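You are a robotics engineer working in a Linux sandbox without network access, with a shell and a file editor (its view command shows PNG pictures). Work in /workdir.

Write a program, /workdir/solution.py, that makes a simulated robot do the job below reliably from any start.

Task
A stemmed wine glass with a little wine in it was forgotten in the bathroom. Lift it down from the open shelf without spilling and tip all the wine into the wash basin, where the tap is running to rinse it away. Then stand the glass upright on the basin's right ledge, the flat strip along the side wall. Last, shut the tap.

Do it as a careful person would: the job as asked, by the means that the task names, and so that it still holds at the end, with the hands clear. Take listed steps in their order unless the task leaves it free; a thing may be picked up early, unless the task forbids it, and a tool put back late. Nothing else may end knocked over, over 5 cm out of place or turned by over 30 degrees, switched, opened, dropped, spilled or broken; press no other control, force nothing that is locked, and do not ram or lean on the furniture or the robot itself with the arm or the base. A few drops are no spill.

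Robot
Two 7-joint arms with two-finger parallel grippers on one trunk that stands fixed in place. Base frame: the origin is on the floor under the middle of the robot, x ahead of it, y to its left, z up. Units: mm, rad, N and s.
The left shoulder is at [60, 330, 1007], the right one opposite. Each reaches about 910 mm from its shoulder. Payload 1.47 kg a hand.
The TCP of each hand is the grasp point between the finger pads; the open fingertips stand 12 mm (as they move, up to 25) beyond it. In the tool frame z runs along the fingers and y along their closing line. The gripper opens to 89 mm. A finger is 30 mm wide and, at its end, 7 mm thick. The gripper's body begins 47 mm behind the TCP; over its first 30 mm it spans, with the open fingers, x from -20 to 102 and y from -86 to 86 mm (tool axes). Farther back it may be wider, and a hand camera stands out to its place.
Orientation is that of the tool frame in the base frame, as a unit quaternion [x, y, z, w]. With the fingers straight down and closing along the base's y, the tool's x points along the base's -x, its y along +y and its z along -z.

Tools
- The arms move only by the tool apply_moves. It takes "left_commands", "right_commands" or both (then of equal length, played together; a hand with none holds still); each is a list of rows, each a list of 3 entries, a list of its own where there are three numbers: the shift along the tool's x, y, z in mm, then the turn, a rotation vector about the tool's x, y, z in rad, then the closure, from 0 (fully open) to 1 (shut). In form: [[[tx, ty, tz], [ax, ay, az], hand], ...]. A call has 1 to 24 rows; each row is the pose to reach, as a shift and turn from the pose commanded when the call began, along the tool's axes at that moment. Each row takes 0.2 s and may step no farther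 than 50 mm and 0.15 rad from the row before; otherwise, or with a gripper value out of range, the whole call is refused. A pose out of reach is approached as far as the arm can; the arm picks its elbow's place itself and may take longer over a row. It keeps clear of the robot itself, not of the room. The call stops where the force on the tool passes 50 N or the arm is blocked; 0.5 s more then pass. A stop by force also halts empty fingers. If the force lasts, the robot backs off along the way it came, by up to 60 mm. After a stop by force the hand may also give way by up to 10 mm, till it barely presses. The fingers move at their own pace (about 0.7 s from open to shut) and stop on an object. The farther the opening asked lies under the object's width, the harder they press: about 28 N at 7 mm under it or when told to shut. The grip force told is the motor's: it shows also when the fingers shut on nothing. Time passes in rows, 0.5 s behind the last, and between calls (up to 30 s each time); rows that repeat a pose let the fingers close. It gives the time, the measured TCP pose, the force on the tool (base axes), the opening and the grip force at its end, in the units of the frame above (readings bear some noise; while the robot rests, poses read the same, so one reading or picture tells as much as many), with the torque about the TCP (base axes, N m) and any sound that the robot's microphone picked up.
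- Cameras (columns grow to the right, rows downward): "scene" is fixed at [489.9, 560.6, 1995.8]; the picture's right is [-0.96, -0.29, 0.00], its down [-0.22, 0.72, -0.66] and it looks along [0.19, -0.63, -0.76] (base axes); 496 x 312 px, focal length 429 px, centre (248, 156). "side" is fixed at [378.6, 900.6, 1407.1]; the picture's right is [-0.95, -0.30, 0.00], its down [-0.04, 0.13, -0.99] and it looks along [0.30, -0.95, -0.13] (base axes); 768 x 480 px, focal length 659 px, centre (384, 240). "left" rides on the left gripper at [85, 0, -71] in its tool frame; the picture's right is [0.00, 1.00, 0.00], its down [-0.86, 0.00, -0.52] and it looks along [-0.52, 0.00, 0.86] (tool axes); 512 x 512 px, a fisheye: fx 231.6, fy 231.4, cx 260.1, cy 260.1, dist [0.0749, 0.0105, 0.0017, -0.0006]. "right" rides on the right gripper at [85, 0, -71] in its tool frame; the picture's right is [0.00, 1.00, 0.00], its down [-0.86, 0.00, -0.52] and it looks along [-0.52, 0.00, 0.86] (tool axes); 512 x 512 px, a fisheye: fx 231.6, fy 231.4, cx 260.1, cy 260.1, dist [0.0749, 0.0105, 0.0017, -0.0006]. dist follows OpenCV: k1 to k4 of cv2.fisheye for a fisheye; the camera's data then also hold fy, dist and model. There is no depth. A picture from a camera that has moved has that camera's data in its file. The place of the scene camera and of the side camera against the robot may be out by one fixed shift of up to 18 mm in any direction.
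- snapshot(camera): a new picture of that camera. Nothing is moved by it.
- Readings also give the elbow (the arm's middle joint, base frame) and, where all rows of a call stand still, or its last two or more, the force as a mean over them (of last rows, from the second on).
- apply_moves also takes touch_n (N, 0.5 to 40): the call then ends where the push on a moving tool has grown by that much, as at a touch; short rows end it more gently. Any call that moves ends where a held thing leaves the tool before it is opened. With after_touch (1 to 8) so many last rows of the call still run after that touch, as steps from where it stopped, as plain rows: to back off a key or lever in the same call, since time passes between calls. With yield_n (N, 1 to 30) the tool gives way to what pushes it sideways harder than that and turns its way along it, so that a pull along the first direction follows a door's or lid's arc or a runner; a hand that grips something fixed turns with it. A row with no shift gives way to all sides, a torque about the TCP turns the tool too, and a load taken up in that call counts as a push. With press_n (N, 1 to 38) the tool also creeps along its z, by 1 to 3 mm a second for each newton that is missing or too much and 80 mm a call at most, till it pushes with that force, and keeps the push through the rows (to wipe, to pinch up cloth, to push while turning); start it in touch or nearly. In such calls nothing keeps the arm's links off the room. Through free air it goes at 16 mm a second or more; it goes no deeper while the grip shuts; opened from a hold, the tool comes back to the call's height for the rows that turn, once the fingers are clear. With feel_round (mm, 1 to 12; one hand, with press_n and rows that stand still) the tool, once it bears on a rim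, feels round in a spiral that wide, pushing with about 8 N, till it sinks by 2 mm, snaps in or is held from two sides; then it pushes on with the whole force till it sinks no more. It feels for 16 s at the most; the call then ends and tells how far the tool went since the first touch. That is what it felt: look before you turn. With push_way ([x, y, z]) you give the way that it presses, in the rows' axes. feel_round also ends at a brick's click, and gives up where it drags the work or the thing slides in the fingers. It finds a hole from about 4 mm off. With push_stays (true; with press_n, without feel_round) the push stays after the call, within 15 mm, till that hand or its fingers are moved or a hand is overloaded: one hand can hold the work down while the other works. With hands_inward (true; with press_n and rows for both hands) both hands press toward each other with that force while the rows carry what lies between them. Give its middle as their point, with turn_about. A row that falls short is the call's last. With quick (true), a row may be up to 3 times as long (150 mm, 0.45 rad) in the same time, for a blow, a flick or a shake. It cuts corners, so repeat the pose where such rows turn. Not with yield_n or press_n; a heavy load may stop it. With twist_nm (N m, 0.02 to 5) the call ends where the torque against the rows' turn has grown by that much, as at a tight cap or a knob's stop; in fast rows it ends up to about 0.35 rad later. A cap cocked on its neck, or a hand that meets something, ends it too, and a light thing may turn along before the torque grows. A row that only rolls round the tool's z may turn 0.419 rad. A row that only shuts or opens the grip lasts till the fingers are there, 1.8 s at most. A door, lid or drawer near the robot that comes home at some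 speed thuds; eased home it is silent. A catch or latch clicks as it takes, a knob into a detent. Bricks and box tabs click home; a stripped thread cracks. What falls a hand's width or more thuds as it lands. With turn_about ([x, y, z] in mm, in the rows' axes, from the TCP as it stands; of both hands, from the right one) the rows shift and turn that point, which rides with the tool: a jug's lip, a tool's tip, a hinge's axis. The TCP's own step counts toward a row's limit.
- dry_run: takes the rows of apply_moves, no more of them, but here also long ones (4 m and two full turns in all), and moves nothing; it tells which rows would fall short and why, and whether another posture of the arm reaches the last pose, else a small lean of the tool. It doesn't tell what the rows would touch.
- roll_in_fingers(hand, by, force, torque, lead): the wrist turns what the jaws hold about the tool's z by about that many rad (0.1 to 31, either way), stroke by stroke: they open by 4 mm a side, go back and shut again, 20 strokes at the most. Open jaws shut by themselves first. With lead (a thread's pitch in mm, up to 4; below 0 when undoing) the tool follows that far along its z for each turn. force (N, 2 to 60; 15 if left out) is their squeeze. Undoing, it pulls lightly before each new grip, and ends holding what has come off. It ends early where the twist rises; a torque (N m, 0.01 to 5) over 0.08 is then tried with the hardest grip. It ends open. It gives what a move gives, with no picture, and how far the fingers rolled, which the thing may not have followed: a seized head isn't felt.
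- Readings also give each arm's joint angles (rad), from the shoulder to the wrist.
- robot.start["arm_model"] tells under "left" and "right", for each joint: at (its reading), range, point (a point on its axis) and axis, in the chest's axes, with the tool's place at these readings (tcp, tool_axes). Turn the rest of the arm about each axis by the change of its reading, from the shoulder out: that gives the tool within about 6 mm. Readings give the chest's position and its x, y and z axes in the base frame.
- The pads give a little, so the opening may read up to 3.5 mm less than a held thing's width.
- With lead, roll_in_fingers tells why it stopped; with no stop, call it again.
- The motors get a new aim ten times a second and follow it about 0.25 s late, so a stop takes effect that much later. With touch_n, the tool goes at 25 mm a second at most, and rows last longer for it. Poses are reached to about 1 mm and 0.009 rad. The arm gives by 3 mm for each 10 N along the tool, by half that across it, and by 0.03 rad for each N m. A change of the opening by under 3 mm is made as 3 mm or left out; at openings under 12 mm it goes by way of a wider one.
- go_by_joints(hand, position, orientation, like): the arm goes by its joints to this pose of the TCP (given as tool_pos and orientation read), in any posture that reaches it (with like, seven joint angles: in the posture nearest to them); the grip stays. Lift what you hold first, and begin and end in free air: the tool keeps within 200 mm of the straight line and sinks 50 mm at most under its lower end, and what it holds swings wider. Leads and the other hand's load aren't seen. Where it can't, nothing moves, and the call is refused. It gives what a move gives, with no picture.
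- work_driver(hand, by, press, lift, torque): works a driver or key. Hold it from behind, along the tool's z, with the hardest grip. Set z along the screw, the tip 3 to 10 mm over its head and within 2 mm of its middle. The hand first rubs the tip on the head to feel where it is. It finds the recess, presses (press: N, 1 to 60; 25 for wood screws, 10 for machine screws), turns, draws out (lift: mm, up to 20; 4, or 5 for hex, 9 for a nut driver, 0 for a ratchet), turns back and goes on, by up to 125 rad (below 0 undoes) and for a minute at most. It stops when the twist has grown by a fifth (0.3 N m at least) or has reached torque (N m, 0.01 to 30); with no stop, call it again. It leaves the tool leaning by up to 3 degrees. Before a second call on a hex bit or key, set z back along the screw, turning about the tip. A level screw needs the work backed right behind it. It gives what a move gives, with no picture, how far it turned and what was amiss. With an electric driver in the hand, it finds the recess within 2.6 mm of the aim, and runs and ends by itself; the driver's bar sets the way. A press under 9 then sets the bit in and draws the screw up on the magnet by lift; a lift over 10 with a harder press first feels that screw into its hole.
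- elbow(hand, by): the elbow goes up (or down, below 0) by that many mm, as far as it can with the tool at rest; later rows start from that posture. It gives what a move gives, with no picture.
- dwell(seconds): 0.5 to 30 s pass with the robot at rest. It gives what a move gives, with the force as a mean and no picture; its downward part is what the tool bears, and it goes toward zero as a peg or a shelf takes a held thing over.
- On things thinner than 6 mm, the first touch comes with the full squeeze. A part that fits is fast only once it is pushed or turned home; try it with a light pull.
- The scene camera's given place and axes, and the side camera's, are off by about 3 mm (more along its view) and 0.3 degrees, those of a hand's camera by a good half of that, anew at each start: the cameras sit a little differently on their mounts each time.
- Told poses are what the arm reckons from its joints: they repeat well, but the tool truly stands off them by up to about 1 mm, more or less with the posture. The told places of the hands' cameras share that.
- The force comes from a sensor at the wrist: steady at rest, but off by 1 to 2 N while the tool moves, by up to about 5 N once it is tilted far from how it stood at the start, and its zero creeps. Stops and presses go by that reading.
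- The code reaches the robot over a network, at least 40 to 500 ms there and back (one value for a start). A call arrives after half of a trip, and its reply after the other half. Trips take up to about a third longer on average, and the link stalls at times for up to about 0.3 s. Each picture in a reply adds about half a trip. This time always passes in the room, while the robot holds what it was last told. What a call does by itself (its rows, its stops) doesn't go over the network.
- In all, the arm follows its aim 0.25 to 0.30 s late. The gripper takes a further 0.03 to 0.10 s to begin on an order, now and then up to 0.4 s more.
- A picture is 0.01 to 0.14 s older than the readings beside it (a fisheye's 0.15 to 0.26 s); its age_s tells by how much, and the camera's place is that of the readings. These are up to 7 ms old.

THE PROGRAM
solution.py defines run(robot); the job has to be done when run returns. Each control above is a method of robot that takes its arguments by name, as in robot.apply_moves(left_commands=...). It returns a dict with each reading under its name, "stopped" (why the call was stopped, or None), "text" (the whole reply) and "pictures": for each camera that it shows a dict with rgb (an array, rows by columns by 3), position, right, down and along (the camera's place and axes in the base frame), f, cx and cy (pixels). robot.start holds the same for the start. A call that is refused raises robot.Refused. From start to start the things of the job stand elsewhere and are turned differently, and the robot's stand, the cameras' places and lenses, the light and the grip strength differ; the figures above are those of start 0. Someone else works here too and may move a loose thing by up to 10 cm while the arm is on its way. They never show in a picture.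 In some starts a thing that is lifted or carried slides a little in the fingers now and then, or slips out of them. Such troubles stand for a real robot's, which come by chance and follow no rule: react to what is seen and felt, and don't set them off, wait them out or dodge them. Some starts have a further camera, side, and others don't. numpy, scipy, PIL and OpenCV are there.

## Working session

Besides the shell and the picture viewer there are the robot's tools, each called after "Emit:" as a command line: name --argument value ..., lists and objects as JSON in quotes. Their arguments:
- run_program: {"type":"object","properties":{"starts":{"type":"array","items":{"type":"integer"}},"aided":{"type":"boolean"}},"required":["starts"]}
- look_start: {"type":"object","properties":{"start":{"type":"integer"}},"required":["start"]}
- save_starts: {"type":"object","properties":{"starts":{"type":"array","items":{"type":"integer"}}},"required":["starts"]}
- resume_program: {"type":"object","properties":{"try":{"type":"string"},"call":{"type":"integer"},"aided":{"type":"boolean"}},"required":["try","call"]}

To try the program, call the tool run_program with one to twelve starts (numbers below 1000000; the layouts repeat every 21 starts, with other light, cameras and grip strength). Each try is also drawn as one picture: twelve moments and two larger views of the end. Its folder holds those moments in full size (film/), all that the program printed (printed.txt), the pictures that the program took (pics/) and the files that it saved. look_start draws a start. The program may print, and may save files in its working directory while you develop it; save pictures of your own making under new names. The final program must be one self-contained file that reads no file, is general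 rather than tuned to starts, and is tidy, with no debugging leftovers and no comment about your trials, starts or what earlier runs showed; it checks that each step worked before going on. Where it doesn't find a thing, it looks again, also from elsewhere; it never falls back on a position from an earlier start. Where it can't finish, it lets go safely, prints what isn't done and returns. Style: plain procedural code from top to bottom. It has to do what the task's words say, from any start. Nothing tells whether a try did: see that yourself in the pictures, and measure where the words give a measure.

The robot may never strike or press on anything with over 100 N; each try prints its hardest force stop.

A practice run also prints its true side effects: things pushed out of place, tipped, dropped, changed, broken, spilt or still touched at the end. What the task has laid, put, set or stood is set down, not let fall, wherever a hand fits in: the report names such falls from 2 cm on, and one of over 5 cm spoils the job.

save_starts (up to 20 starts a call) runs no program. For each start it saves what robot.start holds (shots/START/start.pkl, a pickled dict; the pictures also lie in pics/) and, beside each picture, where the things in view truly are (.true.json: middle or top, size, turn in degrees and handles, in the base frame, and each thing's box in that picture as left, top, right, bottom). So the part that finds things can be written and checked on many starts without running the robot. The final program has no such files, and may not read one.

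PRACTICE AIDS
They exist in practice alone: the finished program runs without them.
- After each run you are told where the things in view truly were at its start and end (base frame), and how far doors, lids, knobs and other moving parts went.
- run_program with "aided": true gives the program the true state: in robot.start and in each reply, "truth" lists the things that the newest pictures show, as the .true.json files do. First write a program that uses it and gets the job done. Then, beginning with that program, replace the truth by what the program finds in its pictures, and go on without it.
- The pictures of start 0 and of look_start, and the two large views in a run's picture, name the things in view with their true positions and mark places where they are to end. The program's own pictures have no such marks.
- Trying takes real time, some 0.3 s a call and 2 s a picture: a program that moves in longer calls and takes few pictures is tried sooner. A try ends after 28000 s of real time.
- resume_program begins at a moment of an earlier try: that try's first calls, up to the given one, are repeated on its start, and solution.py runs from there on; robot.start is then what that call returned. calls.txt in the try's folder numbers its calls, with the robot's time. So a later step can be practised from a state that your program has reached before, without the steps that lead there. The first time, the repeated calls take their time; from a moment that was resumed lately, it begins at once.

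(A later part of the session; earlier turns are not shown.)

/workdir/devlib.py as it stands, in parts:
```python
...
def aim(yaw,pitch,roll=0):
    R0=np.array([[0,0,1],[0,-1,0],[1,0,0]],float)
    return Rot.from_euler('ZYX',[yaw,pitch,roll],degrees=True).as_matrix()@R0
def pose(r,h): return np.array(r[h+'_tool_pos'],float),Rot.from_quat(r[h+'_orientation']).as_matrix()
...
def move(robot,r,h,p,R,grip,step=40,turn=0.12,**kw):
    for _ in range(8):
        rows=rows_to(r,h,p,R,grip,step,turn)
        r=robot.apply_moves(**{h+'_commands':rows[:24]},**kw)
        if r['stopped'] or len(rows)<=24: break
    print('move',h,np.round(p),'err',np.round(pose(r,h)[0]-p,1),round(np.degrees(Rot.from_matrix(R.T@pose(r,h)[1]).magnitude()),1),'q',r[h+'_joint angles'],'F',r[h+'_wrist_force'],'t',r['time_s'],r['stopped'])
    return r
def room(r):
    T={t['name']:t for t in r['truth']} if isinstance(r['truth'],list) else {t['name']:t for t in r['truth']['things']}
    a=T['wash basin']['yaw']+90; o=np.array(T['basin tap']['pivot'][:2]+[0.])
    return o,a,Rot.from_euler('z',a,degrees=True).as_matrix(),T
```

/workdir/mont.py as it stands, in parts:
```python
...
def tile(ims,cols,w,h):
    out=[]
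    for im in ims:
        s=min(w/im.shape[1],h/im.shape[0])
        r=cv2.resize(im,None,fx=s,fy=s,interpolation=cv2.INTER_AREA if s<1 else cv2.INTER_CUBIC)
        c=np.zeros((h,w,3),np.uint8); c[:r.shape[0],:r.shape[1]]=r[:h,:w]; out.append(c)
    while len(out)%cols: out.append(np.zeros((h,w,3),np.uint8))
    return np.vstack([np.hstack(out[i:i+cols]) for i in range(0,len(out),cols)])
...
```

Emit:
save_starts --starts '[56,77,98,119,140,161,182,203,224,245,266,287,44,65,46,67,58,79,500000,999999]'

```text
shots/56: start.pkl, pics/000_scene.true.json, pics/000_right.true.json, pics/000_left.true.json, pics/000_side.true.json
shots/77: start.pkl, pics/000_scene.true.json, pics/000_right.true.json, pics/000_left.true.json, pics/000_side.true.json
shots/98: start.pkl, pics/000_scene.true.json, pics/000_right.true.json, pics/000_left.true.json, pics/000_side.true.json
shots/119: start.pkl, pics/000_scene.true.json, pics/000_right.true.json, pics/000_left.true.json, pics/000_side.true.json
shots/140: start.pkl, pics/000_scene.true.json, pics/000_right.true.json, pics/000_left.true.json, pics/000_side.true.json
shots/161: start.pkl, pics/000_scene.true.json, pics/000_right.true.json, pics/000_left.true.json, pics/000_side.true.json
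shots/182: start.pkl, pics/000_scene.true.json, pics/000_right.true.json, pics/000_left.true.json, pics/000_side.true.json
shots/203: start.pkl, pics/000_scene.true.json, pics/000_right.true.json, pics/000_left.true.json, pics/000_side.true.json
shots/224: start.pkl, pics/000_scene.true.json, pics/000_right.true.json, pics/000_left.true.json, pics/000_side.true.json
shots/245: start.pkl, pics/000_scene.true.json, pics/000_right.true.json, pics/000_left.true.json, pics/000_side.true.json
shots/266: start.pkl, pics/000_scene.true.json, pics/000_right.true.json, pics/000_left.true.json, pics/000_side.true.json
shots/287: start.pkl, pics/000_scene.true.json, pics/000_right.true.json, pics/000_left.true.json, pics/000_side.true.json
shots/44: start.pkl, pics/000_scene.true.json, pics/000_right.true.json, pics/000_left.true.json, pics/000_side.true.json
shots/65: start.pkl, pics/000_scene.true.json, pics/000_right.true.json, pics/000_left.true.json, pics/000_side.true.json
shots/46: start.pkl, pics/000_scene.true.json, pics/000_right.true.json, pics/000_left.true.json, pics/000_side.true.json
shots/67: start.pkl, pics/000_scene.true.json, pics/000_right.true.json, pics/000_left.true.json, pics/000_side.true.json
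shots/58: start.pkl, pics/000_scene.true.json, pics/000_right.true.json, pics/000_left.true.json, pics/000_side.true.json
shots/79: start.pkl, pics/000_scene.true.json, pics/000_right.true.json, pics/000_left.true.json, pics/000_side.true.json
shots/500000: start.pkl, pics/000_scene.true.json, pics/000_right.true.json, pics/000_left.true.json, pics/000_side.true.json
shots/999999: start.pkl, pics/000_scene.true.json, pics/000_right.true.json, pics/000_left.true.json, pics/000_side.true.json
```

```bash
cd /workdir; cat > data.py <<'E'
import json,glob,pickle,numpy as np,os
def starts(): return sorted(int(s) for s in os.listdir('/workdir/shots'))
def load(s): return pickle.load(open(f'/workdir/shots/{s}/start.pkl','rb'))
def truth(s):
    T={}
    for f in glob.glob(f'/workdir/shots/{s%21}/pics/*.true.json')+glob.glob(f'/workdir/shots/{s}/pics/*.true.json'):
        for t in json.load(open(f))['things']: T[t['name']]=t
    a=T['wash basin']['yaw']+90; o=np.array(T['basin tap']['pivot'][:2]+[0.])
    return o,a,T
E
python3 - <<'E'
from data import *
for s in starts():
    if s<40: continue
    d=load(s);o,a,T=truth(s)
    print(s,s%21,o,a,T['wine glass']['centre'],d['left_tool_pos'],d['right_tool_pos'],d['right_orientation'],list(d['pictures']))
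print(load(35)['right_joint angles'],load(35)['right_orientation'],load(3)['left_joint angles'])
E
```

```text
44 2 [880.  16.   0.] 0.0 [899.0, 279.0, 1313.0] [327.2, 330.7, 1229.9] [327.2, -330.2, 1229.6] [0.0, 1.0, 0.0, 0.001] ['scene', 'right', 'left', 'side']
46 4 [880.  16.   0.] 0.0 [888.0, 331.0, 1313.0] [327.3, 330.2, 1229.5] [326.5, -329.5, 1229.4] [-0.001, 1.0, -0.001, 0.0] ['scene', 'right', 'left', 'side']
56 14 [ 492. -752.    0.] -45.0 [699.0, -572.0, 1313.0] [326.7, 329.6, 1229.5] [186.9, -709.9, 1228.4] [0.0, 1.0, 0.002, 0.0] ['scene', 'right', 'left', 'side']
58 16 [880.  16.   0.] 0.0 [882.0, 319.0, 1313.0] [327.6, 330.5, 1230.2] [326.5, -330.0, 1229.7] [0.0, 1.0, 0.0, 0.0] ['scene', 'right', 'left', 'side']
65 2 [880.  16.   0.] 0.0 [899.0, 279.0, 1313.0] [327.4, 330.3, 1229.9] [326.5, -330.8, 1229.6] [-0.002, 1.0, 0.003, 0.0] ['scene', 'right', 'left', 'side']
67 4 [880.  16.   0.] 0.0 [888.0, 331.0, 1313.0] [326.8, 329.8, 1229.5] [326.5, -331.0, 1229.5] [0.0, 1.0, -0.001, 0.0] ['scene', 'right', 'left', 'side']
77 14 [ 492. -752.    0.] -45.0 [699.0, -572.0, 1313.0] [326.8, 330.2, 1229.7] [186.5, -710.1, 1228.6] [0.0, 1.0, 0.001, 0.0] ['scene', 'right', 'left', 'side']
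79 16 [880.  16.   0.] 0.0 [882.0, 319.0, 1313.0] [326.8, 329.8, 1229.3] [326.7, -331.0, 1229.8] [0.002, 1.0, 0.0, 0.0] ['scene', 'right', 'left', 'side']
98 14 [ 492. -752.    0.] -45.0 [699.0, -572.0, 1313.0] [433.7, 329.8, 1229.5] [327.0, -330.0, 1229.5] [0.0, 1.0, 0.0, 0.0] ['scene', 'right', 'left', 'side']
119 14 [ 492. -752.    0.] -45.0 [699.0, -572.0, 1313.0] [326.8, 330.0, 1229.3] [327.3, -330.1, 1229.7] [0.0, 1.0, 0.0, 0.0] ['scene', 'right', 'left', 'side']
140 14 [ 492. -752.    0.] -45.0 [699.0, -572.0, 1313.0] [327.1, 330.0, 1229.7] [186.1, -709.7, 1229.3] [0.0, 1.0, 0.0, 0.0] ['scene', 'right', 'left', 'side']
161 14 [ 492. -752.    0.] -45.0 [699.0, -572.0, 1313.0] [326.9, 330.0, 1229.5] [186.2, -710.3, 1228.9] [0.0, 1.0, 0.0, 0.0] ['scene', 'right', 'left', 'side']
182 14 [ 492. -752.    0.] -45.0 [699.0, -572.0, 1313.0] [327.0, 330.3, 1229.5] [186.0, -709.9, 1228.9] [0.0, 1.0, 0.0, 0.0] ['scene', 'right', 'left', 'side']
203 14 [ 492. -752.    0.] -45.0 [699.0, -572.0, 1313.0] [434.1, 330.4, 1229.6] [327.0, -329.9, 1229.6] [0.0, 1.0, 0.0, 0.0] ['scene', 'right', 'left', 'side']
224 14 [ 492. -752.    0.] -45.0 [699.0, -572.0, 1313.0] [327.0, 329.8, 1229.9] [186.2, -709.7, 1229.4] [0.001, 1.0, 0.0, 0.0] ['scene', 'right', 'left', 'side']
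245 14 [ 492. -752.    0.] -45.0 [699.0, -572.0, 1313.0] [433.5, 329.8, 1229.9] [326.6, -329.5, 1229.3] [0.0, 1.0, -0.002, -0.001] ['scene', 'right', 'left', 'side']
266 14 [ 492. -752.    0.] -45.0 [699.0, -572.0, 1313.0] [327.1, 329.8, 1229.4] [327.1, -329.6, 1229.6] [0.0, 1.0, 0.0, 0.0] ['scene', 'right', 'left', 'side']
287 14 [ 492. -752.    0.] -45.0 [699.0, -572.0, 1313.0] [327.3, 330.1, 1229.6] [185.8, -709.7, 1229.2] [0.001, 1.0, 0.0, -0.001] ['scene', 'right', 'left', 'side']
500000 11 [ 830. -134.    0.] 0.0 [840.0, 172.0, 1313.0] [327.2, 330.0, 1229.2] [327.1, -330.3, 1229.3] [0.001, 1.0, 0.001, 0.0] ['scene', 'right', 'left', 'side']
999999 0 [ 830. -134.    0.] 0.0 [856.0, 224.0, 1313.0] [433.9, 330.0, 1229.0] [327.0, -329.7, 1229.3] [0.0, 1.0, 0.0, 0.001] ['scene', 'right', 'left', 'side']
[-1.407, -0.117, 0.138, 1.4, 0.016, 1.859, 1.878] [0.0, 1.0, 0.0, 0.0] [1.785, -0.752, -0.892, 1.426, -0.677, 2.129, -2.494]
```

```bash
cd /workdir; cat > plan.py <<'E'
import numpy as np,pickle
from scipy.spatial.transform import Rotation as Rot
from devlib import aim
AM=pickle.load(open('/workdir/shots/0/start.pkl','rb'))['arm_model']; CH=np.array([0,0,1007.])
def chain(m,q):
    R=np.tile(np.eye(3),(len(q),1,1)); t=np.tile(CH,(len(q),1)); pts=[];axs=[]
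    for i in range(7):
        p=np.array(m['point'][i]);a=np.array(m['axis'][i])
        pts.append(R@p+t);axs.append(R@a)
        Ri=Rot.from_rotvec(np.outer(q[:,i]-m['at'][i],a)).as_matrix()
        t=t+np.einsum('nij,nj->ni',R,p-Ri@p); R=R@Ri
    return R@np.array(m['tcp'])+t,R@np.array(m['tool_axes']).T,np.stack(pts,1),np.stack(axs,1)
def follow(m,q,p,R,n):
    for k in range(n+1):
        t,Rt,pts,axs=chain(m,q)
        e=np.hstack([p-t,300*Rot.from_matrix(R@Rt.transpose(0,2,1)).as_rotvec()])
        if k==n: break
        J=np.concatenate([np.cross(axs,t[:,None]-pts),300*axs],2)
        dq=(J@np.linalg.solve(J.transpose(0,2,1)@J+100*np.eye(6),e[...,None]))[...,0]
        q=q+dq/np.maximum(1,np.abs(dq).max(1,keepdims=True)/0.4)
    return q,np.linalg.norm(e,axis=1)
F=9e3
BOX={'basin':((-400,-370,0),(F,390,840)),'counter':((-630,390,0),(F,F,840)),'disp':((-430,415,0),(-300,510,1030)),'mirror':((-300,470,0),(F,F,1150)),
'cab':((-62,-F,1185),(F,415,F)),'back':((70,-F,0),(F,F,F)),'towel':((-20,415,1340),(F,F,F)),'side':((-432,-F,0),(F,-362,F)),'cord':((-470,-F,985),(-210,-305,1260)),
'rack':((-360,-F,1470),(F,-295,F)),'dryer':((-525,-F,1285),(F,-385,F)),'shower':((-F,-F,0),(F,-585,F)),'tap':((-135,-100,0),(F,25,1030))}
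LO=np.array([b[0] for b in BOX.values()],float);HI=np.array([b[1] for b in BOX.values()],float);NAMES=list(BOX)+['mast']
def clear(m,q,o,Rr,grip=False):
    t,Rt,pts,_=chain(m,q); S,E,W=pts[:,1],pts[:,3],pts[:,5]; z=Rt[:,:,2]; Fl=t-247*z
    P=[S+(E-S)*s for s in(.5,.75,1)]+[E+(W-E)*s for s in(.2,.4,.6,.8,1)]+[Fl,t-190*z]
    r=[70]*3+[60]*5+[50,45]
    if grip:
        P+=[t-100*z,t-80*z+90*Rt[:,:,0],t-60*z+55*Rt[:,:,1],t-60*z-55*Rt[:,:,1],t]; r+=[60,25,30,30,50]
    Pb=np.stack(P,1); P=(Pb-o)@Rr; r=np.array(r)
    d=np.maximum(LO-P[:,:,None],P[:,:,None]-HI); d=np.linalg.norm(np.maximum(d,0),axis=3)+np.minimum(d.max(3),0)
    mast=np.hypot(Pb[...,0]+110,Pb[...,1])-45
    d=np.concatenate([d,mast[...,None]],2)-r[:,None]
    d=d.min(1); return d.min(1),d.argmin(1)
def postures(m,p,R,N=300):
    rg=np.array(m['range']); q=np.random.default_rng(0).uniform(rg[:,0],rg[:,1],(N,7))
    q,e=follow(m,q,p,R,40); q=(q+np.pi)%(2*np.pi)-np.pi
    return q[(e<1)&(q>rg[:,0]+.1).all(1)&(q<rg[:,1]-.1).all(1)]
def dense(poses):
    out=[]
    for k,((p0,R0),(p1,R1)) in enumerate(zip(poses,poses[1:])):
        w=Rot.from_matrix(R0.T@R1).as_rotvec(); n=int(max(1,np.ceil(np.linalg.norm(p1-p0)/30),np.ceil(np.linalg.norm(w)/.1)))
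        out+=[(p0+(p1-p0)*i/n,R0@Rot.from_rotvec(w*i/n).as_matrix(),k+1) for i in range(1,n+1)]
    return out
def rate(m,q,poses,o,Rr):
    "per posture and leg: clearance, obstacle, tracking error, joint step, limit margin"
    rg=np.array(m['range']); L=len(poses); N=len(q)
    C=np.full((N,L),1e3);O=np.zeros((N,L),int);E=np.zeros((N,L));St=np.zeros((N,L));M=np.full((N,L),9.);Q=np.zeros((N,L,7));Q[:,0]=q
    for p,R,k in dense(poses):
        q2,e=follow(m,q,p,R,3); c,ob=clear(m,q2,o,Rr)
        O[:,k]=np.where(c<C[:,k],ob,O[:,k]);C[:,k]=np.minimum(C[:,k],c);E[:,k]=np.maximum(E[:,k],e);St[:,k]=np.maximum(St[:,k],np.abs(q2-q).max(1))
        M[:,k]=np.minimum(M[:,k],np.minimum(q2-rg[:,0],rg[:,1]-q2).min(1)); q=q2;Q[:,k]=q
    return C,O,E,St,M,Q
def score(C,O,E,St,M,Q): return np.minimum.reduce([C.min(1),150-100*E.max(1),200-400*St.max(1),500*(M.min(1)-.05)])
def stand(x,y,a):
    Rr=Rot.from_euler('z',a,degrees=True).as_matrix(); return -Rr@np.array([x,y,0.]),Rr,a
STANDS=[(-830,134,0),(-830,84,0),(-830,34,0),(-880,-16,0)]
def show(res,names):
    s=score(*res); i=s.argmax(); C,O,E,St,M,Q=[x[i] for x in res]
    print('  best',round(s[i]),'n>30',(s>30).sum(),'of',len(s))
    for k,n in enumerate(names): print('   ',n.ljust(7),Q[k].round(2),int(C[k]),NAMES[O[k]],'err %.1f step %.2f lim %.2f'%(E[k],St[k],M[k]))
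E
cat > st1.py <<'E'
from plan import *
import itertools,sys
def path(st,g,psi,gh,head,pit,sgn,lip,hz,hh):
    o,Rr,a=st; W=lambda p:o+Rr@np.array(p,float)
    d=np.array([np.cos(np.radians(psi)),np.sin(np.radians(psi)),0]); G=np.array([g[0],g[1],1211+gh])-8*d; R=aim(a+psi,0)
    P=[('look',W((-260,g[1]-50,1290)),aim(a+10,0)),('pre',W(G-110*d),R),('grasp',W(G),R),('out',W(G-170*d+[0,0,10]),R)]
    for k,(ro,f) in enumerate([(0,0),(45,.5),(90,1),(135,1),(90,1),(0,0)]):
        Rl=aim(head,pit*f,sgn*ro); u=Rl[:,0]; 
        if ro==0: side=aim(head,0,sgn*90)[:,0]
        else: side=np.array([0,0,-1.])+u*u[2]; side/=np.linalg.norm(side)
        off=u*(205-gh)+31*side+8*Rl[:,2]; t=np.array([*lip,0])-off; t[2]=[1060,1020,980,1020,980,1060][k]
        P.append((f'roll{ro}',W(t),Rr@Rl))
    if hz: P.append(('hand',np.array([520,0,hz]),aim(hh,0)))
    return [p[0] for p in P],[p[1:] for p in P]
if __name__=='__main__':
  m=AM['left']
  for head,pit,sgn,lip in [(-25,30,1,(-215,50)),(-25,30,-1,(-210,120)),(0,30,1,(-215,50)),(-45,30,-1,(-200,120)),(-25,0,1,(-215,50))]:
    out=[]
    for S,g,psi in [(STANDS[0],(26,358),25),(STANDS[0],(10,300),15),(STANDS[2],(-11,320),15),(STANDS[3],(19,263),5),(STANDS[3],(8,315),15)]:
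        st=stand(*S); names,poses=path(st,g,psi,66,head,pit,sgn,lip,1200,-60)
        q=postures(m,*poses[0]); res=rate(m,q,poses,*st[:2]); out.append(round(score(*res).max()))
        if len(sys.argv)>1 and head==-25 and pit==30 and g[1] in(358,263): show(res,names)
    print(head,pit,sgn,lip,out)
E
time python3 st1.py v
```

```text
  best 44 n>30 7 of 166
    look    [-1.3   0.86  2.3   2.22 -2.17  1.38  1.57] 1000 basin err 0.0 step 0.00 lim 9.00
    pre     [-0.56  0.68  1.48  1.54 -2.26  1.36  1.61] 140 mirror err 0.0 step 0.17 lim 0.80
    grasp   [-0.33  0.9   1.33  1.09 -2.39  1.16  1.44] 46 cab err 0.0 step 0.14 lim 0.66
    out     [-0.65  0.57  1.59  1.68 -2.15  1.44  1.65] 72 cab err 0.0 step 0.14 lim 0.69
    roll0   [-0.6   0.85  1.45  2.08 -2.86  0.93  2.09] 62 disp err 0.0 step 0.09 lim 0.20
    roll45  [-0.77  0.47  1.31  2.08 -2.74  0.46  1.57] 65 disp err 0.0 step 0.06 lim 0.21
    roll90  [-0.16  0.41  0.56  1.79 -2.36  0.07  0.57] 82 mirror err 0.0 step 0.15 lim 0.32
    roll135 [ 0.4   0.42  0.01  1.67 -1.7  -0.03 -0.67] 88 mirror err 0.0 step 0.20 lim 0.74
    roll90  [-0.13  0.41  0.53  1.78 -2.38  0.06  0.6 ] 84 mirror err 0.0 step 0.21 lim 0.67
    roll0   [-0.62  0.96  1.49  2.09 -2.88  0.96  2.  ] 47 disp err 0.0 step 0.14 lim 0.18
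    hand    [-1.03  1.    1.86  1.96 -2.88 -0.03  1.95] 55 disp err 0.0 step 0.14 lim 0.14
  best 29 n>30 0 of 178
    look    [-1.19 -0.77  0.98  2.21 -0.54 -0.3   1.15] 1000 basin err 0.0 step 0.00 lim 9.00
    pre     [-2.11 -0.63  1.74  1.65 -0.54 -0.4   1.14] 111 mast err 0.0 step 0.18 lim 0.94
    grasp   [-2.85 -0.77  2.55  0.95 -0.68 -0.11  1.08] 71 cab err 0.0 step 0.28 lim 0.20
    out     [-1.78 -0.63  1.4   1.87 -0.64 -0.46  1.24] 99 cab err 0.0 step 0.28 lim 0.41
    roll0   [-1.88 -1.08  1.75  2.13 -0.19 -1.22  1.15] 100 disp err 0.0 step 0.10 lim 0.44
    roll45  [-2.1  -1.32  1.5   2.04 -0.51 -1.43  0.77] 28 disp err 0.0 step 0.05 lim 0.23
    roll90  [-2.3  -1.53  1.3   1.69 -0.65 -1.47  0.37] 30 disp err 0.0 step 0.04 lim 0.18
    roll135 [-2.32 -1.61  1.04  1.48 -0.61 -1.45 -0.08] 83 disp err 0.0 step 0.06 lim 0.19
    roll90  [-2.3  -1.53  1.3   1.69 -0.65 -1.47  0.37] 70 disp err 0.0 step 0.06 lim 0.18
    roll0   [-1.88 -1.08  1.75  2.13 -0.19 -1.22  1.15] 48 disp err 0.0 step 0.05 lim 0.18
    hand    [-1.66 -0.77  1.48  2.05 -0.76 -1.55  1.3 ] 104 disp err 0.0 step 0.08 lim 0.11
-25 30 1 (-215, 50) [44, 35, 69, 29, 27]
  best 46 n>30 18 of 166
    look    [-0.94 -0.89  0.99  2.32  0.02 -0.15  0.69] 1000 basin err 0.0 step 0.00 lim 9.00
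    pre     [-1.76 -1.06  1.43  1.61  0.11  0.18  0.94] 47 mast err 0.0 step 0.15 lim 0.93
    grasp   [-2.23 -1.06  1.65  1.14  0.12  0.24  0.94] 46 cab err 0.0 step 0.15 lim 0.83
    out     [-1.55 -1.07  1.32  1.76  0.08  0.22  0.94] 72 cab err 0.0 step 0.15 lim 0.95
    roll0   [-1.45 -1.05  1.76  2.22  0.04 -0.92  1.  ] 65 mast err 0.0 step 0.11 lim 0.74
    roll45  [-1.24 -0.72  1.94  2.26  0.23 -0.57  1.33] 67 mast err 0.0 step 0.05 lim 0.78
    roll90  [-1.47 -0.6   2.24  2.04  0.47 -0.24  1.73] 77 mast err 0.0 step 0.05 lim 0.81
    roll135 [-1.74 -0.51  2.45  1.9   0.72 -0.17  2.09] 124 mast err 0.0 step 0.05 lim 0.61
    roll90  [-1.46 -0.6   2.24  2.04  0.46 -0.24  1.74] 117 mast err 0.0 step 0.04 lim 0.63
    roll0   [-1.44 -1.09  1.73  2.22  0.02 -0.92  1.05] 67 mast err 0.0 step 0.06 lim 0.74
    hand    [-1.64 -0.62  1.55  2.07 -0.84 -1.45  1.18] 46 disp err 0.0 step 0.13 lim 0.21
  best 71 n>30 20 of 178
    look    [ 0.8  -0.04 -0.23  1.97  1.2  -0.82 -1.07] 1000 basin err 0.0 step 0.00 lim 9.00
    pre     [ 0.51  0.36 -0.32  1.6   0.74 -0.44 -0.58] 180 cab err 0.0 step 0.10 lim 0.91
    grasp   [ 0.47  0.88 -0.69  0.9   0.89 -0.08 -0.37] 71 cab err 0.0 step 0.22 lim 0.96
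    out     [ 0.51  0.15 -0.21  1.81  0.84 -0.53 -0.73] 99 cab err 0.0 step 0.21 lim 1.12
    roll0   [ 0.32  0.4  -0.04  2.28 -0.17 -1.12  0.09] 93 basin err 0.0 step 0.20 lim 0.54
    roll45  [ 0.39  0.23  0.19  2.44  0.19 -0.85  0.65] 99 basin err 0.0 step 0.07 lim 0.57
    roll90  [ 0.38  0.27  0.3   2.25  0.55 -0.49  1.12] 159 basin err 0.0 step 0.05 lim 0.73
    roll135 [ 0.1   0.3   0.49  2.08  0.62 -0.32  1.7 ] 174 basin err 0.0 step 0.08 lim 0.92
    roll90  [ 0.4   0.27  0.29  2.25  0.54 -0.49  1.13] 173 basin err 0.0 step 0.08 lim 0.91
    roll0   [ 0.38  0.4  -0.11  2.28 -0.17 -1.12  0.12] 93 basin err 0.0 step 0.08 lim 0.54
    hand    [ 0.29  0.08 -0.06  2.16 -1.04 -1.    0.75] 111 basin err 0.0 step 0.11 lim 0.56
-25 30 -1 (-210, 120) [46, 36, 95, 71, 76]
0 30 1 (-215, 50) [46, 70, 95, 71, 76]
-45 30 -1 (-200, 120) [22, 22, 70, 68, 26]
-25 0 1 (-215, 50) [12, 11, 19, 23, 20]
real	0m21.976s
user	0m21.260s
sys	0m0.672s
```

```bash
cd /workdir
cat > pro1.py <<'E'
def best_start(r,h,poses,o,Rr):
    m=r0['arm_model'][h]; q=postures(m,*poses[0]); res=rate(m,q,poses,o,Rr); s=score(*res)
    now=np.array(r[h+'_joint angles']); c=np.full(len(q),1e3)
    for f in np.linspace(.1,1,14): c=np.minimum(c,clear(m,now+(q-now)*f,o,Rr,True)[0])
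    tot=np.minimum(np.minimum(s,c),70)-3*np.abs(q-now).sum(1); i=tot.argmax()
    print('plan',h,round(s[i]),round(c[i]),'best',round(s.max())); print(res[5][i].round(2))
    return q[i]
def goj(robot,r,h,q):
    m=r0['arm_model'][h]; now=np.array(r[h+'_joint angles']); n=int(np.ceil(np.abs(q-now).max()/1.0))
    for k in range(1,n+1):
        qk=now+(q-now)*k/n; p,R,_,_=chain(m,qk[None])
        r=robot.go_by_joints(hand=h,position=p[0].tolist(),orientation=Rot.from_matrix(R[0]).as_quat().tolist(),like=qk.tolist())
        print('goj',(np.array(r[h+'_joint angles'])-qk).round(2),r['time_s'],r['stopped'])
    return r
def grip(robot,r,h,g):
    r=robot.apply_moves(**{h+'_commands':[[[0,0,0],[0,0,0],g]]}); print('grip',h,r[h+'_finger_gap'],r[h+'_grip_force'],r['left_wrist_force'],r['right_wrist_force']); return r
def run(robot):
    global r0
    r=r0=robot.start
    o,a,Rr,T=room(r)
    W=lambda *p: o+Rr@np.array(p,float)
    g=Rr.T@(np.array(T['wine glass']['centre'])-o); print(g)
    shots=[]
    def snap(c,tag):
        s=robot.snapshot(camera=c); shots.append((tag,s['pictures'][c],{k:v for k,v in r.items() if k not in('pictures','truth')},s['truth']))
        tt=s['truth'] if isinstance(s['truth'],list) else s['truth']['things']
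        for t in tt:
            if t['name']=='wine glass':
                print(tag,{k:v for k,v in t.items() if k not in('name','size','box')},[(pose(r,h)[1].T@(t['centre']-pose(r,h)[0])).round() for h in('left','right')])
        pickle.dump((o,a,shots),open('shots.pkl','wb'))
    psi=np.interp(g[1],[280,355],[5,25]); gh=68
    d=np.array([np.cos(np.radians(psi)),np.sin(np.radians(psi)),0]); G=np.array([g[0],g[1],1211+gh])-8*d; R=aim(a+psi,0)
    P=[(W(-260,g[1]-50,1290),aim(a+10,0)),(W(*(G-110*d)),R),(W(*G),R),(W(*(G+[0,0,10])),R),(W(*(G-170*d+[0,0,10])),R)]
    head,pit,sgn,lip=0,30,1,(-215,50)
    for k,(ro,f) in enumerate([(0,0),(45,.5),(70,.8),(90,1),(110,1),(135,1),(90,1),(0,0)]):
        Rl=aim(head,pit*f,sgn*ro); u=Rl[:,0]
        if ro==0: side=aim(head,0,sgn*90)[:,0]
        else: side=np.array([0,0,-1.])+u*u[2]; side/=np.linalg.norm(side)
        off=u*(205-gh)+31*side+8*Rl[:,2]; t=np.array([*lip,0])-off; t[2]=[1060,1000,950,950,965,990,980,1060][k]
        P.append((W(*t),Rr@Rl))
    H=np.array([520,0,1200.]); RL=aim(-70,0); RR=aim(70,10)
    P.append((H-8*RL[:,2],RL)); P.append((H-120*RL[:,2],RL))
    q=best_start(r,'left',P,o,Rr); r=goj(robot,r,'left',q); snap('left','look')
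    r=move(robot,r,'left',*P[1],0.55); snap('left','pre')
    r=move(robot,r,'left',*P[2],0.55,step=15); snap('left','at')
    r=grip(robot,r,'left',1.0); snap('left','gripped')
    r=move(robot,r,'left',*P[3],1.0,step=4); snap('left','lifted')
    r=move(robot,r,'left',*P[4],1.0,step=20); snap('left','out')
    for k in range(5,13):
        r=move(robot,r,'left',*P[k],1.0,step=25,turn=0.05 if 7<=k<=10 else 0.1)
        if k==10: r=robot.dwell(seconds=3)
        r=robot.dwell(seconds=0.5); print(r['left_wrist_force'],r['left_ft_torque'],[l for l in r['text'].split('\n') if 'sound' in l or 'hear' in l])
        snap('left','pour%d'%k); snap('right','pour%d'%k)
    r=move(robot,r,'left',*P[13],1.0,step=25); snap('left','hand')
    Hr=H-[0,0,gh-30]; S=aim(a-45,10); L=W(-160,-302,838+30)
    Q=[(Hr-130*RR[:,2],RR),(Hr-10*RR[:,2],RR),(W(-230,-120,1050),aim(a+10,10)),(L-10*S[:,2]+[0,0,40],S),(L-10*S[:,2],S),(L-110*S[:,2],S),(W(-220,-150,1050),aim(a-10,15)),(W(-95,0,1060),aim(a+15,25)),(W(-95,0,1010),aim(a+15,25))]
    r=move(robot,r,'right',[270,-300,1229],aim(180,90),0.5)
    q=best_start(r,'right',Q,o,Rr); r=goj(robot,r,'right',q); snap('right','prehand')
    r=move(robot,r,'right',*Q[1],0.55,step=15); snap('right','at'); print(r['text'])
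    r=grip(robot,r,'right',1.0); snap('right','both')
    r=grip(robot,r,'left',0.55); snap('right','alone')
    r=move(robot,r,'left',*P[14],0.55,step=15); snap('left','back')
    r=move(robot,r,'right',*Q[2],1.0,step=25)
    r=move(robot,r,'right',*Q[3],1.0,step=25); snap('right','above')
    r=move(robot,r,'right',Q[4][0]-[0,0,10],Q[4][1],1.0,step=4,touch_n=4); snap('right','down'); print(r['text'])
    r=grip(robot,r,'right',0.55); snap('right','open')
    r=move(robot,r,'right',*Q[5],0.55,step=15); snap('right','back')
    r=move(robot,r,'right',*Q[6],1.0); snap('right','tap0')
    r=move(robot,r,'right',*Q[7],1.0); snap('right','tap1')
    r=move(robot,r,'right',Q[8][0]-[0,0,10],Q[8][1],1.0,step=4,touch_n=15); snap('right','tap2'); print(r['text'])
    r=move(robot,r,'right',*Q[7],1.0); r=move(robot,r,'right',*Q[6],1.0); snap('right','tap3')
E
(cat devlib.py; sed -e '/^from devlib/d' -e 's/^AM=.*; CH/CH/' plan.py; cat pro1.py) > solution.py
```

```text
(no output)
```

Emit:
run_program --starts '[7]' --aided true

```text
start 7: the program ran to its end; ended at 98 s after 81 calls; force stops 0; side effects: none; picture: runs/007_start7/film.png
truly, at the start (base frame, mm): wine glass middle [827.0, 177.0, 1313.0], turned -15.0 degrees; wash basin middle [670.0, -123.0, 780.0], turned -90.0 degrees; basin's right ledge top [670.0, -438.0, 838.0], turned -90.0 degrees; basin tap middle [805.0, -134.0, 1000.0], turned to 12.0 degrees (shut 0.0, open 25.0); hair dryer cord middle [453.0, -509.0, 1115.0]; hair dryer plug middle [588.0, -487.0, 1245.0], turned -180.0 degrees; sensor soap dispenser middle [476.0, 330.0, 933.0], turned -90.0 degrees; make-up mirror head middle [622.0, 430.0, 1048.0], turned to 0.0 degrees (shut 0.0, open 25.0); hair dryer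 middle [344.0, -594.0, 1425.0], turned -90.0 degrees; toothbrush beaker middle [511.0, -465.0, 1538.0], turned -90.0 degrees; toothbrush middle [510.0, -465.0, 1584.0], turned -90.0 degrees; toothbrush beaker middle [575.0, -465.0, 1538.0], turned -90.0 degrees; make-up sponge middle [424.0, 513.0, 857.0]; toothbrush middle [574.0, -465.0, 1584.0], turned -90.0 degrees
truly, at the end (base frame, mm): wine glass middle [665.0, -401.0, 940.0], turned 127.0 degrees; wash basin middle [670.0, -123.0, 780.0], turned -90.0 degrees; basin's right ledge top [670.0, -438.0, 838.0], turned -90.0 degrees; basin tap middle [802.0, -134.0, 995.0], turned to -0.0 degrees (shut 0.0, open 25.0); foam hand wash pump middle [817.0, -197.0, 1003.0], slid to -0.0 (shut 0.0, open 12.0); furry headband middle [828.0, -389.0, 1009.0], turned -90.0 degrees; basin temperature ring middle [810.0, -134.0, 973.0], turned to 0.0 degrees (shut 0.0, open 90.0); hair clip jaw middle [872.0, -301.0, 1030.0], turned to -0.0 degrees (shut 0.0, open 18.0); hair clip middle [872.0, -303.0, 1038.0], turned 0.0 degrees; hair clip middle [872.0, -269.0, 1025.0], turned 0.0 degrees; hair clip jaw middle [872.0, -266.0, 1019.0], turned to -0.0 degrees (shut 0.0, open 18.0); hair clip middle [881.0, -286.0, 1019.0], turned 0.0 degrees; foam hand wash bottle middle [825.0, -202.0, 910.0], turned -125.0 degrees; hair dryer plug middle [588.0, -487.0, 1245.0], turned -180.0 degrees; hair dryer cord middle [453.0, -509.0, 1115.0]; sensor soap dispenser middle [476.0, 330.0, 933.0], turned -90.0 degrees
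truly, parts that move: basin tap turns from 0 (shut) to 25 (open) degrees: 12 at the start, -0 to 12 on the way, -0 at the end; make-up mirror head turns from 0 (shut) to 25 (open) degrees: 0 at the start, 0 to 0 on the way, 0 at the end; make-up mirror light button slides from 0 (shut) to 2 (open) mm: -0 at the start, -0 to -0 on the way, -0 at the end; lens case left lid turns from 0 (shut) to 120 (open) degrees: -0 at the start, -0 to -0 on the way, -0 at the end; lens case right lid turns from 0 (shut) to 120 (open) degrees: -0 at the start, -0 to -0 on the way, -0 at the end; basin temperature ring turns from 0 (shut) to 90 (open) degrees: 0 at the start, 0 to 0 on the way, 0 at the end; foam hand wash pump slides from 0 (shut) to 12 (open) mm: -0 at the start, -0 to -0 on the way, -0 at the end; hair clip jaw turns from 0 (shut) to 18 (open) degrees: -0 at the start, -0 to -0 on the way, -0 at the end
: [665.0, -402.0, 941.0], 'yaw': 127.0, 'tilt': 0, 'foot_top_z': [838.0, 1043.0], 'handles': [[665.0, -401.0, 896.0]]} [array([-260.,    2.,  547.]), array([-86., 106., 101.])]
move right [ 735. -134. 1060.] err [0.9 0.1 0.8] 0.2 q [-1.686, -1.152, 1.529, 1.833, 2.115, 0.712, -1.129] F [0.8, -0.5, 0.8] t 91.3 None
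tap1 {'centre': [665.0, -401.0, 940.0], 'yaw': 127.0, 'tilt': 0, 'foot_top_z': [838.0, 1043.0], 'handles': [[665.0, -401.0, 896.0]]} [array([-261.,    2.,  546.]), array([-168.,  239.,  -73.])]
move right [ 735. -134. 1000.] err [-0.4  0.5 29. ] 0.5 q [-1.684, -1.19, 1.571, 1.861, 2.225, 0.698, -1.203] F [0.2, 0.0, 1.8] t 94.9 stopped in row 14 (right hand): the force on the tool changed by as much as was asked; the commanded pose now lies on the row's line, as far along as the tool got
tap2 {'centre': [665.0, -401.0, 940.0], 'yaw': 127.0, 'tilt': 0, 'foot_top_z': [838.0, 1043.0], 'handles': [[665.0, -401.0, 896.0]]} [array([-261.,    2.,  546.]), array([-139.,  240.,  -87.])]
time_s: 94.9
left_tool_pos: [479.2, 113.0, 1199.9]
left_orientation: [0.579, -0.404, 0.58, 0.406]
left_wrist_force: [-2.5, -0.8, 0.0]
left_ft_torque: [0.01, 0.02, 0.45]
left_finger_gap: 39.6
left_grip_force: 0.2
left_joint angles: [1.838, -1.101, -1.288, 2.002, -2.67, -0.445, 1.651]
left_elbow: [176.0, 562.0, 1152.0]
right_tool_pos: [734.6, -133.5, 1029.0]
right_orientation: [0.834, 0.112, 0.536, -0.07]
right_wrist_force: [0.2, 0.0, 1.8]
right_ft_torque: [-0.01, 0.07, -0.02]
right_finger_gap: 0.0
right_grip_force: 22.0
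right_joint angles: [-1.684, -1.19, 1.571, 1.861, 2.225, 0.698, -1.203]
right_elbow: [142.9, -66.0, 1116.0]
right joints allow a turn about the tool's z of: [5.934, -2.269]
chest position: [-0.0, 0.1, 1007.1]
chest axes: [[1.0, 0.0, 0.0], [0.0, 1.0, 0.0], [0.0, 0.0, 1.0]]
hardest press of base, trunk or arm so far: 54 N
stops so far: 2
stopped in row 14 (right hand): the force on the tool changed by as much as was asked; the commanded pose now lies on the row's line, as far along as the tool got
move right [ 735. -134. 1060.] err [ 0.5 -0.4 -1.2] 0.5 q [-1.684, -1.148, 1.534, 1.833, 2.112, 0.705, -1.122] F [0.2, -0.1, 0.3] t 96.2 None
move right [ 610. -284. 1050.] err [-0.4 -0.2  1.1] 0.3 q [-1.361, -1.293, 1.414, 2.354, 2.4, 0.443, -1.206] F [0.5, 0.5, 0.1] t 97.8 None
tap3 {'centre': [665.0, -401.0, 940.0], 'yaw': 127.0, 'tilt': 0, 'foot_top_z': [838.0, 1043.0], 'handles': [[665.0, -401.0, 896.0]]} [array([-260.,    1.,  546.]), array([-88., 106., 100.])]
```

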